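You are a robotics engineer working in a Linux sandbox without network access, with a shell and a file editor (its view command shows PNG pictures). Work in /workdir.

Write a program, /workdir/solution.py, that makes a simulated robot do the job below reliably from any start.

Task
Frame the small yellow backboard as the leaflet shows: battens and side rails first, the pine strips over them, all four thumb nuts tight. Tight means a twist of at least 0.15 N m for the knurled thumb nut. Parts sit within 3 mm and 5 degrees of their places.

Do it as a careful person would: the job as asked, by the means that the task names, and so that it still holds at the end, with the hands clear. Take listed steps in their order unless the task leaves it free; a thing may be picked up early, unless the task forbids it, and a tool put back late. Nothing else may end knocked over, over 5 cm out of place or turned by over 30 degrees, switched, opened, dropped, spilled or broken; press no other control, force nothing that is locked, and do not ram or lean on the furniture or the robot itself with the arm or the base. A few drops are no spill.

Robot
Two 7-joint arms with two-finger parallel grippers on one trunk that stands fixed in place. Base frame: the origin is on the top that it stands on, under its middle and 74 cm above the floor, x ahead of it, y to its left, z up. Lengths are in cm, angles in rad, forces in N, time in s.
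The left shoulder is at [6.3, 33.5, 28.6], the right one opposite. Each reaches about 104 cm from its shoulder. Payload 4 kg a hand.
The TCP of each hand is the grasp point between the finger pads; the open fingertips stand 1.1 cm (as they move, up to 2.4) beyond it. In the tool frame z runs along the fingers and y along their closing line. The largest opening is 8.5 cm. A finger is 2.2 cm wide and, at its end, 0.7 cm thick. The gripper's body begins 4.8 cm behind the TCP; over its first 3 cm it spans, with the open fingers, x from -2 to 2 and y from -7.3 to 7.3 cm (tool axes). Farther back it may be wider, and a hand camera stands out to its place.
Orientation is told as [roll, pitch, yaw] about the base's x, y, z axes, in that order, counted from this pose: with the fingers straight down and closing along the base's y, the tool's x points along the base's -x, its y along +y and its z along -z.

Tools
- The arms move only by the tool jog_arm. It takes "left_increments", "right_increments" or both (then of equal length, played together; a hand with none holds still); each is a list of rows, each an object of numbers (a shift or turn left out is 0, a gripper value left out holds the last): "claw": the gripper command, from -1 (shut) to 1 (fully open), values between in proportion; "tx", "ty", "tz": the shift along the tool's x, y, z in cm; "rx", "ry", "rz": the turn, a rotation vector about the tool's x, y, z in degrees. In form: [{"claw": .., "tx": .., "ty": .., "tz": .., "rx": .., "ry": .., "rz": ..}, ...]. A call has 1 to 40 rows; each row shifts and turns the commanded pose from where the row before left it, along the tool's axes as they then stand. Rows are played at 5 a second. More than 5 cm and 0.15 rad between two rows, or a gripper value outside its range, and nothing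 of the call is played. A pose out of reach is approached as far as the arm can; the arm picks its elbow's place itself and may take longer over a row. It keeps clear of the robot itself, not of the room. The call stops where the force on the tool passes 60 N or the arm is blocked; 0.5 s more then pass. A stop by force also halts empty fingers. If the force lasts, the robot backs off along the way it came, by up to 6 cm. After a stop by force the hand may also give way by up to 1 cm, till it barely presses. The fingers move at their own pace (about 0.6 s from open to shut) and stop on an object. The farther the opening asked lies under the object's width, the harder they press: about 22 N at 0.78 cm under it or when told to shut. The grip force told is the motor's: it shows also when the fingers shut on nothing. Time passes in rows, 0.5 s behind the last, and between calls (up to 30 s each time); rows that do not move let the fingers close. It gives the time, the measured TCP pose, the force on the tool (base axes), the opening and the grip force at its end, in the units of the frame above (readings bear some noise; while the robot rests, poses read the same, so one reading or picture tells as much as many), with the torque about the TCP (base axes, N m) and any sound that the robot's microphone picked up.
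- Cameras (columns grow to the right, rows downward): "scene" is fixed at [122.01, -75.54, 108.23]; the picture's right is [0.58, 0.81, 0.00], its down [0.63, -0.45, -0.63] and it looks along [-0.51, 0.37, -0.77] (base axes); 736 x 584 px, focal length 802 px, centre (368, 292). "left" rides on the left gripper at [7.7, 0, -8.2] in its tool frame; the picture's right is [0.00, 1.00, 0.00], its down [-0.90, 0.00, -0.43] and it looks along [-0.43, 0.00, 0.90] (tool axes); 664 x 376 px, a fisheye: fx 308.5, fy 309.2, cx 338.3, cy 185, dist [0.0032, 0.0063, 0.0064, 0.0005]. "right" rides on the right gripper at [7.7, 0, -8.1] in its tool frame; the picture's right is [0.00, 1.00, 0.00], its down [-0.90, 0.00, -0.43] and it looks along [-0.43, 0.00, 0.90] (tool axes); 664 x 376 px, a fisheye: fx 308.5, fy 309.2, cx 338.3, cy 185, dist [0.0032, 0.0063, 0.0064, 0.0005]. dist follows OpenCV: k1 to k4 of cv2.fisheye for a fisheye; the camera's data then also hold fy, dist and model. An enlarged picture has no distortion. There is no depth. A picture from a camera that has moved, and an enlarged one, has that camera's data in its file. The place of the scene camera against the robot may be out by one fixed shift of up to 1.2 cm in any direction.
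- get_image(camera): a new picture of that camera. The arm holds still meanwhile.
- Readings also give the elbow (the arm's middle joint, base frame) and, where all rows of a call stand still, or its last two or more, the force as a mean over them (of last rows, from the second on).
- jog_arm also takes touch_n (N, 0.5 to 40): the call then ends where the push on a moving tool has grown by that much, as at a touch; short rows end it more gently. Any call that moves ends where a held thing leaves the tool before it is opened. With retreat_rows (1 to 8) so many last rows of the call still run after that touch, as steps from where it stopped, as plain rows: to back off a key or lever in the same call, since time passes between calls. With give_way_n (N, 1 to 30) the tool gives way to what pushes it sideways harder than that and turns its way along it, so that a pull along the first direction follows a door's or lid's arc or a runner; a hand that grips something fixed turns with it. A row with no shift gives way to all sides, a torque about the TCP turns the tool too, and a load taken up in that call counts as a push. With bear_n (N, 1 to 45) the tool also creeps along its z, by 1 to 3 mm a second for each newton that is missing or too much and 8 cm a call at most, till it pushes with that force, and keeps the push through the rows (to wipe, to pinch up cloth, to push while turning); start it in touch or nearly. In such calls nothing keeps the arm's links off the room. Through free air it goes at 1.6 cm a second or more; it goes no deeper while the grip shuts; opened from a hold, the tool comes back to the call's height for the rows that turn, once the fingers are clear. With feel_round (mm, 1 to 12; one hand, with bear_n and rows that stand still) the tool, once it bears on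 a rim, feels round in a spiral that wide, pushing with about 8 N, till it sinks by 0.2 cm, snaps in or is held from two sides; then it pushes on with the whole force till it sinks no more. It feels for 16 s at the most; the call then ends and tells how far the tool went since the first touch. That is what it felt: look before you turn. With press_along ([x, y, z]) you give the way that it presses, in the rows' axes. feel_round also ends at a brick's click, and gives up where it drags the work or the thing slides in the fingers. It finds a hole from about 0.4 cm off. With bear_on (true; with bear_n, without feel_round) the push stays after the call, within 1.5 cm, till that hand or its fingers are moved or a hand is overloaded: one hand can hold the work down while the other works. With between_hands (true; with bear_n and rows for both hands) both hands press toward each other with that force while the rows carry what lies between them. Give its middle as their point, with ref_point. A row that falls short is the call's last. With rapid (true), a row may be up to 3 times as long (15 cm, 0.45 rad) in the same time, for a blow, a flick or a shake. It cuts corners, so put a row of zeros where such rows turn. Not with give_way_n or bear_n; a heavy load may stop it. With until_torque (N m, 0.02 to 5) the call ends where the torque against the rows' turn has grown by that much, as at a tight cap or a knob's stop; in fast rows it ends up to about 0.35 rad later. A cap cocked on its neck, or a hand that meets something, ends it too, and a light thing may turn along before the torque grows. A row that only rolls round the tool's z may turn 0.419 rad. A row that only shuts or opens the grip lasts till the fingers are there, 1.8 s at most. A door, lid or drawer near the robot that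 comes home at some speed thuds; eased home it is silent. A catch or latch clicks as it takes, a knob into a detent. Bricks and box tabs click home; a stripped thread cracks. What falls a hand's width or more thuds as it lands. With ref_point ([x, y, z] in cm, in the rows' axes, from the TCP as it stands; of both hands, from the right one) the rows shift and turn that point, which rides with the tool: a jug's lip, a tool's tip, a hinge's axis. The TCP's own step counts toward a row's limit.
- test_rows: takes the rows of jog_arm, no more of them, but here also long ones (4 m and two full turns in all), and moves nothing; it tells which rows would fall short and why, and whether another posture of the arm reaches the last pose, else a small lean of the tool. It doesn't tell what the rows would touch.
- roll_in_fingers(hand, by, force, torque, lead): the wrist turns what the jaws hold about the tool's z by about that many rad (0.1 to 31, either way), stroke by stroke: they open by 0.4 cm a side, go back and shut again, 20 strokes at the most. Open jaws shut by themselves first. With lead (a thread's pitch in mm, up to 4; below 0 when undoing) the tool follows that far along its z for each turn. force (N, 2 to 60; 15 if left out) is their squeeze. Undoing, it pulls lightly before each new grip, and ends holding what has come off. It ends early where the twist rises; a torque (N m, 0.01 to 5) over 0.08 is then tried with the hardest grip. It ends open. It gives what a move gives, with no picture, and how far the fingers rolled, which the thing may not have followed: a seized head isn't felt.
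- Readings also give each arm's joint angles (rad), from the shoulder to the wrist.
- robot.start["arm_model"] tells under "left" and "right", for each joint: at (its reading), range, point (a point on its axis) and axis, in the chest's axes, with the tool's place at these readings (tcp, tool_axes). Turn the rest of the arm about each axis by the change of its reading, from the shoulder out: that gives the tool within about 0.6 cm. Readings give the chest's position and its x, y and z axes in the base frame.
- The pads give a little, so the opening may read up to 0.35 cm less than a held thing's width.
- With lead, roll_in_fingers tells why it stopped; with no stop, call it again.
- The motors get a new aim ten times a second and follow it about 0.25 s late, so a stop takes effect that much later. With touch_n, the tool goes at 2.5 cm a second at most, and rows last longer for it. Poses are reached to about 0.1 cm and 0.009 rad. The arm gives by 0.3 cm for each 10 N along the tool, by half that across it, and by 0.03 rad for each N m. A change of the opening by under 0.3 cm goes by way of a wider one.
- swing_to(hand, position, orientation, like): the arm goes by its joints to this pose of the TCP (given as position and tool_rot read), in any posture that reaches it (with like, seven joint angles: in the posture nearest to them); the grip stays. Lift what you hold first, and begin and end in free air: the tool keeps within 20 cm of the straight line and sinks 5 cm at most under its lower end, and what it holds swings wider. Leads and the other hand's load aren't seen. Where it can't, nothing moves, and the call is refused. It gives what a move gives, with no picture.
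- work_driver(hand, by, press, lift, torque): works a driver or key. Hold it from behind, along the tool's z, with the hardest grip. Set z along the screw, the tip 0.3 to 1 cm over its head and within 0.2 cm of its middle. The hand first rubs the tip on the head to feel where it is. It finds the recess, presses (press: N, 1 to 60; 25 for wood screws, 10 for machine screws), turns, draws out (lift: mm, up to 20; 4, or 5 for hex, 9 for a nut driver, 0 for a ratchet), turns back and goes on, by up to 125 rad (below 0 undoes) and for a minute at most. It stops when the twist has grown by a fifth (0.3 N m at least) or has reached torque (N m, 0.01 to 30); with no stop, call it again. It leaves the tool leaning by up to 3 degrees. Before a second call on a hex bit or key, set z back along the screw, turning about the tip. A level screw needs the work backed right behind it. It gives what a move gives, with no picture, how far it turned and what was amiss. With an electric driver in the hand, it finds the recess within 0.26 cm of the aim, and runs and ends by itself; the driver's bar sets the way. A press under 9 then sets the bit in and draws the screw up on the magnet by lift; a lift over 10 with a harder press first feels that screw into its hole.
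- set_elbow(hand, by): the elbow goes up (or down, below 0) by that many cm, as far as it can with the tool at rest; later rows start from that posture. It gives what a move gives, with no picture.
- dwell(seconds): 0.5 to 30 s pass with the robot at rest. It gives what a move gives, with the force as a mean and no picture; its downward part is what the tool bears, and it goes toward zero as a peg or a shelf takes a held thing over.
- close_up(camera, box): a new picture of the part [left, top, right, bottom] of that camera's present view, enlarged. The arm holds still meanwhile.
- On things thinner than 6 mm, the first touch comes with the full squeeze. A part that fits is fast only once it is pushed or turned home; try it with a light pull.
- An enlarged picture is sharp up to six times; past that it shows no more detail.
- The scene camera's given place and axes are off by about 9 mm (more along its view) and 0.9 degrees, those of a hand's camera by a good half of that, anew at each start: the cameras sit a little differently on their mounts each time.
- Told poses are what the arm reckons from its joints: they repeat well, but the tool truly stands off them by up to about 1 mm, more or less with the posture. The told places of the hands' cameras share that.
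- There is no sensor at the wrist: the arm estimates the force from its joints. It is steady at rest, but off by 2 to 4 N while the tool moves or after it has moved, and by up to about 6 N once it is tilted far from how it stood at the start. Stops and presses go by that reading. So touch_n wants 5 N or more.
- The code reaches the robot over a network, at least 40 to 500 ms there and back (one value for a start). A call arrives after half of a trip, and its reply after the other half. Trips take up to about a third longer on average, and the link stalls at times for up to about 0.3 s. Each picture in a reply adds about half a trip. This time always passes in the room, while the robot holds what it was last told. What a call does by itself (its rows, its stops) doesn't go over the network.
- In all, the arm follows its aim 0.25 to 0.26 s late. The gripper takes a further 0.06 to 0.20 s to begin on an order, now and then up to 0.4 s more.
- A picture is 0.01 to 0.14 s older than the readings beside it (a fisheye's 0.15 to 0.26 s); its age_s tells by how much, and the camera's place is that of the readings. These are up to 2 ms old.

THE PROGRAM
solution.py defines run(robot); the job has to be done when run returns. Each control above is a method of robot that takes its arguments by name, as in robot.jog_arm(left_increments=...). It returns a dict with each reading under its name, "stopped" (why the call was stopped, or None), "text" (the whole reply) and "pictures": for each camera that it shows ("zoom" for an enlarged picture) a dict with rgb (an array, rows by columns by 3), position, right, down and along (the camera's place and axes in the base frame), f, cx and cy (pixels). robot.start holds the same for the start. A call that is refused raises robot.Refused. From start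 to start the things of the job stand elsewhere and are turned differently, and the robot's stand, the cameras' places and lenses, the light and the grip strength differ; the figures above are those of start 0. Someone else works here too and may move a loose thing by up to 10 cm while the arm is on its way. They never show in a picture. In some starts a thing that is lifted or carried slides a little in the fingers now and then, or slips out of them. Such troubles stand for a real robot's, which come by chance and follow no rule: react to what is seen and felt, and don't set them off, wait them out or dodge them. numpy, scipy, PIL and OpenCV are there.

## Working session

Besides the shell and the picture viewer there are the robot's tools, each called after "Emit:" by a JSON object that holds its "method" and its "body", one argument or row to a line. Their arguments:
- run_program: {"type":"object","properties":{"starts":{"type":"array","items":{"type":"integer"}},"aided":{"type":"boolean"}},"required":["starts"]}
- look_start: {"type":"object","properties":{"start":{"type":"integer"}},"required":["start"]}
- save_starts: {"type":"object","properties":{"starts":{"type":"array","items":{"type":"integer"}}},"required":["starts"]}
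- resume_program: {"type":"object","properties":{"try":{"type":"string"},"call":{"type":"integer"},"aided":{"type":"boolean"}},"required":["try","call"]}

Start 0 reads:
time_s: 0.0
left_position: [54.32, -1.18, 32.08]
left_tool_rot: [0.0, 0.0, 0.0]
left_ft_force: [0.0, 0.0, 0.0]
left_moment: [0.0, 0.0, 0.0]
left_opening: 8.51
left_grasp_force: 0.0
left_joint angles: [0.562, 0.731, -0.145, 0.747, 0.096, 1.669, 2.482]
left_elbow: [30.01, 18.49, 59.92]
right_position: [49.15, -54.17, 32.14]
right_tool_rot: [0.0, 0.0, 0.0]
right_ft_force: [0.0, 0.0, 0.0]
right_moment: [0.0, 0.0, 0.0]
right_opening: 8.51
right_grasp_force: 0.1
right_joint angles: [0.005, 0.473, 0.773, 1.306, -0.325, 1.491, -2.405]
right_elbow: [25.5, -33.61, 65.91]
chest position: [-0.01, 0.02, 28.58]
chest axes: [[1.0, -0.0002, 0.0], [0.0002, 1.0, 0.0], [0.0, 0.0, 1.0]]
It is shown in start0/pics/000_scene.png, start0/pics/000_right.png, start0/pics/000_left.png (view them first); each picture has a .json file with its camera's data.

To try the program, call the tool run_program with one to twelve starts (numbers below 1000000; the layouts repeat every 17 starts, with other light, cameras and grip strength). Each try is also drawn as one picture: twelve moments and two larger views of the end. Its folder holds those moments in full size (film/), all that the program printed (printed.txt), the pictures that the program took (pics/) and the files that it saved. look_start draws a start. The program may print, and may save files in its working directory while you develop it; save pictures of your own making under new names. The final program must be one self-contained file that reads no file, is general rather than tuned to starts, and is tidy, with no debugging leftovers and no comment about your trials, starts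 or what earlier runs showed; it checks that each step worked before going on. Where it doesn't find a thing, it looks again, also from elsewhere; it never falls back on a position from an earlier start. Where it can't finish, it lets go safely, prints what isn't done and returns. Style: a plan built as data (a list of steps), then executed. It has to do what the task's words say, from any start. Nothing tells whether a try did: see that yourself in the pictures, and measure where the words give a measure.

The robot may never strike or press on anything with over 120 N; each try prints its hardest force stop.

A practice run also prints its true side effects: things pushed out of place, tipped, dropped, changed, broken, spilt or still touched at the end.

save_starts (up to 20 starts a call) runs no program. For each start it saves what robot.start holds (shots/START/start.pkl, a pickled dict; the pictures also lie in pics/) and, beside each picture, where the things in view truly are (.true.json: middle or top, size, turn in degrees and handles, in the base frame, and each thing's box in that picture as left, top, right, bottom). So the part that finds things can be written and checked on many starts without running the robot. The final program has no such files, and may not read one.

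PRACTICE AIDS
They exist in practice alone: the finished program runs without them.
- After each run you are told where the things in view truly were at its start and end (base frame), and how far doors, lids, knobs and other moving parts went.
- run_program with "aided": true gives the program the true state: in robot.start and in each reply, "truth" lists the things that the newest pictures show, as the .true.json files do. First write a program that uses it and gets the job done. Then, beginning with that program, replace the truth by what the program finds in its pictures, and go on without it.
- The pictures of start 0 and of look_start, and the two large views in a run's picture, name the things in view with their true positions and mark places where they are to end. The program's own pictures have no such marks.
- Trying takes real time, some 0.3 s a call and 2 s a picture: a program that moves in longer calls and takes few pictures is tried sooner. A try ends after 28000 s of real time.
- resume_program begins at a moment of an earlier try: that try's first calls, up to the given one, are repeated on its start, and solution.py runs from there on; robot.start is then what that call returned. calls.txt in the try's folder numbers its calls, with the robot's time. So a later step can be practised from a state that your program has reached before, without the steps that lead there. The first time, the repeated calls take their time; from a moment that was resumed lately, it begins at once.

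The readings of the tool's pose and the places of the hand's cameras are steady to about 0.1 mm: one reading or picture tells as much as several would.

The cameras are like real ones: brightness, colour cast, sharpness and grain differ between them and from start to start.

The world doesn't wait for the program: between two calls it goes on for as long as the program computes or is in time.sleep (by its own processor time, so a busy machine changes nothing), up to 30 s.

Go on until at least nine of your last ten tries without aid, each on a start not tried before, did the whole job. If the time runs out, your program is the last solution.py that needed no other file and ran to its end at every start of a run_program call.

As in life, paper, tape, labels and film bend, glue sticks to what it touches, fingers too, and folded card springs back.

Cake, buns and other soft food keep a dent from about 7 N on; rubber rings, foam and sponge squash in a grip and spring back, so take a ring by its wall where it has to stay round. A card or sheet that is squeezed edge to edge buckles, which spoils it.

```bash
cd /workdir; ls -laR . | head -50; cat start0/pics/*.json; nproc; free -g; python3 -c "import cv2, scipy, numpy; print(cv2.__version__, scipy.__version__, numpy.__version__)"
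```

```text
.:
total 16
drwxr-xr-x  4 agent agent 4096 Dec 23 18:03 .
drwxr-xr-x 22 root  root  4096 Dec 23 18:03 ..
drwxr-xr-x  2 agent agent 4096 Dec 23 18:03 pics
drwxr-xr-x  3 agent agent 4096 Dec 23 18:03 start0

./pics:
total 8
drwxr-xr-x 2 agent agent 4096 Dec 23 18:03 .
drwxr-xr-x 4 agent agent 4096 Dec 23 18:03 ..

./start0:
total 12
drwxr-xr-x 3 agent agent 4096 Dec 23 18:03 .
drwxr-xr-x 4 agent agent 4096 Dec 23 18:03 ..
drwxr-xr-x 2 agent agent 4096 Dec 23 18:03 pics

./start0/pics:
total 1524
drwxr-xr-x 2 agent agent   4096 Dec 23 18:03 .
drwxr-xr-x 3 agent agent   4096 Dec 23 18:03 ..
-rw-r--r-- 1 agent agent    269 Jan  1  1970 000_left.json
-rw-r--r-- 1 agent agent 389300 Jan  1  1970 000_left.png
-rw-r--r-- 1 agent agent    270 Jan  1  1970 000_right.json
-rw-r--r-- 1 agent agent 398192 Jan  1  1970 000_right.png
-rw-r--r-- 1 agent agent    197 Jan  1  1970 000_scene.json
-rw-r--r-- 1 agent agent 743845 Jan  1  1970 000_scene.png
{"position": [46.63, -1.17, 40.14], "right": [-0.0012, 1.0, -0.0017], "down": [0.9027, 0.0017, 0.4303], "along": [0.4303, -0.0011, -0.9027], "f": 308.5, "cx": 338.3, "cy": 185.0, "fy": 309.2, "dist": [0.0032, 0.0063, 0.0064, 0.0005], "model": "fisheye", "age_s": 0.233}{"position": [41.44, -54.14, 40.27], "right": [-0.0011, 1.0, -0.0013], "down": [0.9024, 0.0015, 0.4309], "along": [0.4309, -0.0007, -0.9024], "f": 308.5, "cx": 338.3, "cy": 185.0, "fy": 309.2, "dist": [0.0032, 0.0063, 0.0064, 0.0005], "model": "fisheye", "age_s": 0.251}{"position": [122.01, -75.54, 108.23], "right": [0.5845, 0.8114, 0.0], "down": [0.6284, -0.4527, -0.6326], "along": [-0.5132, 0.3697, -0.7745], "f": 801.5, "cx": 368.0, "cy": 292.0, "age_s": 0.057}2
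               total        used        free      shared  buff/cache   available
Mem:               3           0           3           0           0           3
Swap:              0           0           0
4.12.0 1.16.1 2.3.5
```

View /workdir/start0/pics/000_scene.png

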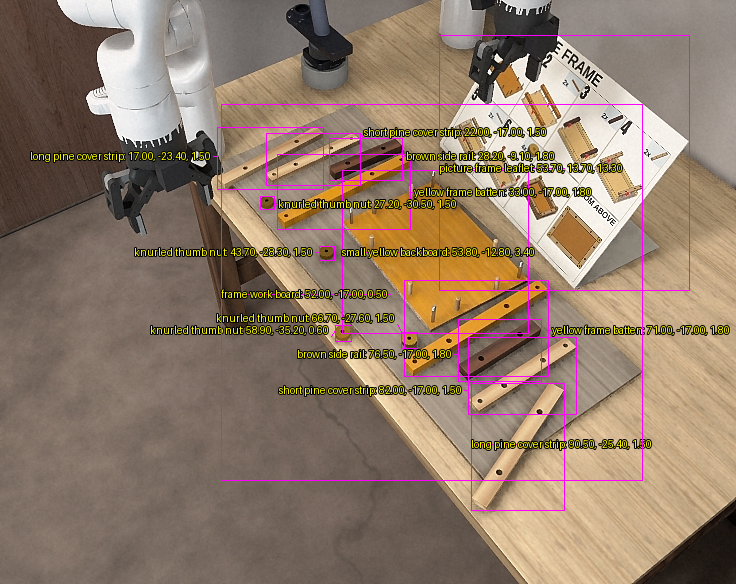

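View /workdir/start0/pics/000_right.png

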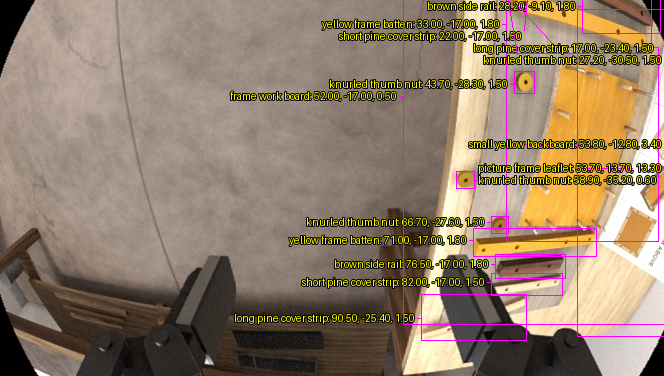

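View /workdir/start0/pics/000_left.png

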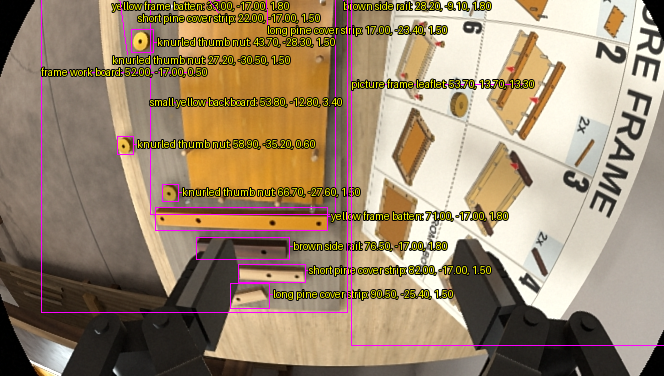

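Emit:
{"method": "save_starts", "body": {
  "starts": [0,1,2,3,4,5,6,7,8,9,10,11,12,13,14,15,16]
}}

```text
shots/0: start.pkl, pics/000_scene.true.json, pics/000_right.true.json, pics/000_left.true.json
shots/1: start.pkl, pics/000_scene.true.json, pics/000_right.true.json, pics/000_left.true.json
shots/2: start.pkl, pics/000_scene.true.json, pics/000_right.true.json, pics/000_left.true.json
shots/3: start.pkl, pics/000_scene.true.json, pics/000_right.true.json, pics/000_left.true.json
shots/4: start.pkl, pics/000_scene.true.json, pics/000_right.true.json, pics/000_left.true.json
shots/5: start.pkl, pics/000_scene.true.json, pics/000_right.true.json, pics/000_left.true.json
shots/6: start.pkl, pics/000_scene.true.json, pics/000_right.true.json, pics/000_left.true.json
shots/7: start.pkl, pics/000_scene.true.json, pics/000_right.true.json, pics/000_left.true.json
shots/8: start.pkl, pics/000_scene.true.json, pics/000_right.true.json, pics/000_left.true.json
shots/9: start.pkl, pics/000_scene.true.json, pics/000_right.true.json, pics/000_left.true.json
shots/10: start.pkl, pics/000_scene.true.json, pics/000_right.true.json, pics/000_left.true.json
shots/11: start.pkl, pics/000_scene.true.json, pics/000_right.true.json, pics/000_left.true.json
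shots/12: start.pkl, pics/000_scene.true.json, pics/000_right.true.json, pics/000_left.true.json
shots/13: start.pkl, pics/000_scene.true.json, pics/000_right.true.json, pics/000_left.true.json
shots/14: start.pkl, pics/000_scene.true.json, pics/000_right.true.json, pics/000_left.true.json
shots/15: start.pkl, pics/000_scene.true.json, pics/000_right.true.json, pics/000_left.true.json
shots/16: start.pkl, pics/000_scene.true.json, pics/000_right.true.json, pics/000_left.true.json
```

```bash
cd /workdir; ls -R shots/0; cat shots/0/pics/000_scene.true.json; echo; python3 -c "
import pickle
d=pickle.load(open('shots/0/start.pkl','rb'))
for k,v in d.items():
    if k=='pictures':
        for c,p in v.items(): print(c,{a:(b if a!='rgb' else b.shape) for a,b in p.items()})
    else: print(k,':',v)
"
```

```text
shots/0:
pics
start.pkl

shots/0/pics:
000_left.json
000_left.png
000_left.true.json
000_right.json
000_right.png
000_right.true.json
000_scene.json
000_scene.png
000_scene.true.json
{"time_s": 0.0, "things": [{"name": "small yellow backboard", "centre": [53.8, -12.8, 3.4], "size": [28.0, 20.0, 5.0], "yaw": -3.0, "tilt": 0, "foot_top_z": [0.9, 5.9], "box": [342, 170, 528, 333]}, {"name": "yellow frame batten", "centre": [33.0, -17.0, 1.8], "size": [28.0, 2.4, 1.8], "yaw": 90.0, "tilt": 0, "foot_top_z": [0.9, 2.7], "box": [277, 154, 410, 229]}, {"name": "yellow frame batten", "centre": [71.0, -17.0, 1.8], "size": [28.0, 2.4, 1.8], "yaw": 90.0, "tilt": 0, "foot_top_z": [0.9, 2.7], "box": [404, 280, 548, 376]}, {"name": "brown side rail", "centre": [28.2, -9.1, 1.8], "size": [15.1, 2.4, 1.8], "yaw": 86.0, "tilt": 0, "foot_top_z": [0.9, 2.7], "box": [329, 138, 402, 180]}, {"name": "brown side rail", "centre": [76.5, -17.0, 1.8], "size": [15.1, 2.4, 1.8], "yaw": 90.0, "tilt":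 0, "foot_top_z": [0.9, 2.7], "box": [458, 319, 541, 381]}, {"name": "short pine cover strip", "centre": [22.0, -17.0, 1.5], "size": [20.0, 2.4, 1.2], "yaw": 90.0, "tilt": 0, "foot_top_z": [0.9, 2.1], "box": [266, 133, 360, 185]}, {"name": "short pine cover strip", "centre": [82.0, -17.0, 1.5], "size": [20.0, 2.4, 1.2], "yaw": 90.0, "tilt": 0, "foot_top_z": [0.9, 2.1], "box": [468, 337, 576, 414]}, {"name": "long pine cover strip", "centre": [17.0, -23.4, 1.5], "size": [23.1, 2.4, 1.2], "yaw": -86.0, "tilt": 0, "foot_top_z": [0.9, 2.1], "box": [217, 127, 323, 189]}, {"name": "long pine cover strip", "centre": [90.5, -25.4, 1.5], "size": [23.1, 2.4, 1.2], "yaw": -71.0, "tilt": 0, "foot_top_z": [0.9, 2.1], "box": [471, 383, 564, 510]}, {"name": "knurled thumb nut", "centre": [43.7, -28.3, 1.5], "size": [2.5, 2.5, 1.2], "yaw": 144.0, "tilt": 0, "foot_top_z": [0.9, 2.1], "box": [319, 246, 334, 260]}, {"name": "knurled thumb nut", "centre": [27.2, -30.5, 1.5], "size": [2.5, 2.5, 1.2], "yaw": 174.0, "tilt": 0, "foot_top_z": [0.9, 2.1], "box": [260, 196, 274, 209]}, {"name": "knurled thumb nut", "centre": [66.7, -27.6, 1.5], "size": [2.5, 2.5, 1.2], "yaw": 20.0, "tilt": 0, "foot_top_z": [0.9, 2.1], "box": [401, 332, 417, 348]}, {"name": "knurled thumb nut", "centre": [58.9, -35.2, 0.6], "size": [2.5, 2.5, 1.2], "yaw": -44.0, "tilt": 0, "foot_top_z": [0.0, 1.2], "box": [335, 325, 351, 341]}, {"name": "picture frame leaflet", "centre": [53.7, 13.7, 13.3], "size": [42.0, 19.3, 26.5], "yaw": -5.0, "tilt": 0, "foot_top_z": [0.0, 26.5], "box": [439, 35, 689, 290]}, {"name": "frame work board", "centre": [52.0, -17.0, 0.5], "size": [80.0, 32.0, 0.9], "yaw": 0.0, "tilt": 0, "foot_top_z": [0.0, 0.9], "box": [221, 104, 642, 480]}]}
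stopped : None
text : time_s: 0.0
left_position: [54.32, -1.18, 32.08]
left_tool_rot: [0.0, 0.0, 0.0]
left_ft_force: [0.0, 0.0, 0.0]
left_moment: [0.0, 0.0, 0.0]
left_opening: 8.51
left_grasp_force: 0.0
left_joint angles: [0.562, 0.731, -0.145, 0.747, 0.096, 1.669, 2.482]
left_elbow: [30.01, 18.49, 59.92]
right_position: [49.15, -54.17, 32.14]
right_tool_rot: [0.0, 0.0, 0.0]
right_ft_force: [0.0, 0.0, 0.0]
right_moment: [0.0, 0.0, 0.0]
right_opening: 8.51
right_grasp_force: 0.1
right_joint angles: [0.005, 0.473, 0.773, 1.306, -0.325, 1.491, -2.405]
right_elbow: [25.5, -33.61, 65.91]
chest position: [-0.01, 0.02, 28.58]
chest axes: [[1.0, -0.0002, 0.0], [0.0002, 1.0, 0.0], [0.0, 0.0, 1.0]]
time_s : 0.0
left_position : [54.32, -1.18, 32.08]
left_tool_rot : [0.0, 0.0, 0.0]
left_ft_force : [0.0, 0.0, 0.0]
left_moment : [0.0, 0.0, 0.0]
left_opening : 8.51
left_grasp_force : 0.0
left_joint angles : [0.562, 0.731, -0.145, 0.747, 0.096, 1.669, 2.482]
left_elbow : [30.01, 18.49, 59.92]
right_position : [49.15, -54.17, 32.14]
right_tool_rot : [0.0, 0.0, 0.0]
right_ft_force : [0.0, 0.0, 0.0]
right_moment : [0.0, 0.0, 0.0]
right_opening : 8.51
right_grasp_force : 0.1
right_joint angles : [0.005, 0.473, 0.773, 1.306, -0.325, 1.491, -2.405]
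right_elbow : [25.5, -33.61, 65.91]
chest position : [-0.01, 0.02, 28.58]
chest axes : [[1.0, -0.0002, 0.0], [0.0002, 1.0, 0.0], [0.0, 0.0, 1.0]]
scene {'position': array([122.01, -75.54, 108.23]), 'right': array([0.5845, 0.8114, 0.    ]), 'down': array([ 0.6284, -0.4527, -0.6326]), 'along': array([-0.5132,  0.3697, -0.7745]), 'f': 801.5, 'cx': 368.0, 'cy': 292.0, 'age_s': 0.057, 'rgb': (584, 736, 3)}
right {'position': array([ 41.44, -54.14,  40.27]), 'right': array([-0.0011,  1.    , -0.0013]), 'down': array([0.9024, 0.0015, 0.4309]), 'along': array([ 4.309e-01, -7.000e-04, -9.024e-01]), 'f': 308.5, 'cx': 338.3, 'cy': 185.0, 'fy': 309.2, 'dist': array([0.0032, 0.0063, 0.0064, 0.0005]), 'model': 'fisheye', 'age_s': 0.251, 'rgb': (376, 664, 3)}
left {'position': array([46.63, -1.17, 40.14]), 'right': array([-0.0012,  1.    , -0.0017]), 'down': array([0.9027, 0.0017, 0.4303]), 'along': array([ 0.4303, -0.0011, -0.9027]), 'f': 308.5, 'cx': 338.3, 'cy': 185.0, 'fy': 309.2, 'dist': array([0.0032, 0.0063, 0.0064, 0.0005]), 'model': 'fisheye', 'age_s': 0.233, 'rgb': (376, 664, 3)}
arm_model : {'left': {'at': [0.56147, 0.73199, -0.14469, 0.74683, 0.09669, 1.66784, 2.48133], 'range': [[-3.05433, 3.05433], [-2.19911, 2.19911], [-3.05433, 3.05433], [0.03491, 2.53073], [-3.05433, 3.05433], [-2.04204, 2.04204], [-3.05433, 3.05433]], 'point': [[6.0, 33.0, -12.83], [6.29, 33.46, 0.0], [18.53, 26.51, 15.65], [30.04, 18.53, 31.36], [46.03, 5.31, 33.44], [54.35, -1.17, 34.46], [54.33, -1.18, 17.72]], 'axis': [[0.0, 0.0, -1.0], [0.5324, 0.8465, 0.0], [0.5657, -0.3558, 0.7439], [0.6176, 0.7806, -0.0964], [0.7863, -0.6102, 0.0967], [0.6131, 0.79, -0.0002], [-0.0004, 0.0, -1.0]], 'slides': [False, False, False, False, False, False, False], 'tcp': [54.33, -1.18, 3.51], 'tool_axes': [[-1.0, -0.0003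, 0.0004], [-0.0003, 1.0, 0.0], [-0.0004, 0.0, -1.0]]}, 'right': {'at': [0.00593, 0.47229, 0.7737, 1.30603, -0.32498, 1.48964, -2.40454], 'range': [[-3.05433, 3.05433], [-2.19911, 2.19911], [-3.05433, 3.05433], [0.03491, 2.53073], [-3.05433, 3.05433], [-2.04204, 2.04204], [-3.05433, 3.05433]], 'point': [[6.0, -33.0, -12.83], [6.0, -33.54, 0.0], [15.58, -34.12, 18.74], [25.54, -33.6, 37.27], [41.32, -47.11, 35.38], [49.14, -54.19, 34.52], [49.16, -54.18, 17.77]], 'axis': [[0.0, 0.0, 1.0], [-0.006, 1.0, 0.0], [-0.4549, -0.0027, -0.8905], [0.618, 0.7191, -0.3179], [-0.7379, 0.67, 0.0811], [0.6723, 0.7403, 0.0004], [-0.0002, -0.0003, 1.0]], 'slides': [False, False, False, False, False, False, False], 'tcp': [49.16, -54.17, 3.57], 'tool_axes': [[-1.0, 0.0001, -0.0002], [0.0001, 1.0, 0.0003], [0.0002, 0.0003, -1.0]]}}
```

```bash
cd /workdir; mkdir -p dev; python3 -c "
from PIL import Image
for g in range(3):
    W=Image.new('RGB',(736*3,584*2))
    for i in range(6):
        s=g*6+i
        if s>16: break
        W.paste(Image.open(f'shots/{s}/pics/000_scene.png'),((i%3)*736,(i//3)*584))
    W.save(f'dev/m{g}.png')
"
```

```text
(no output)
```

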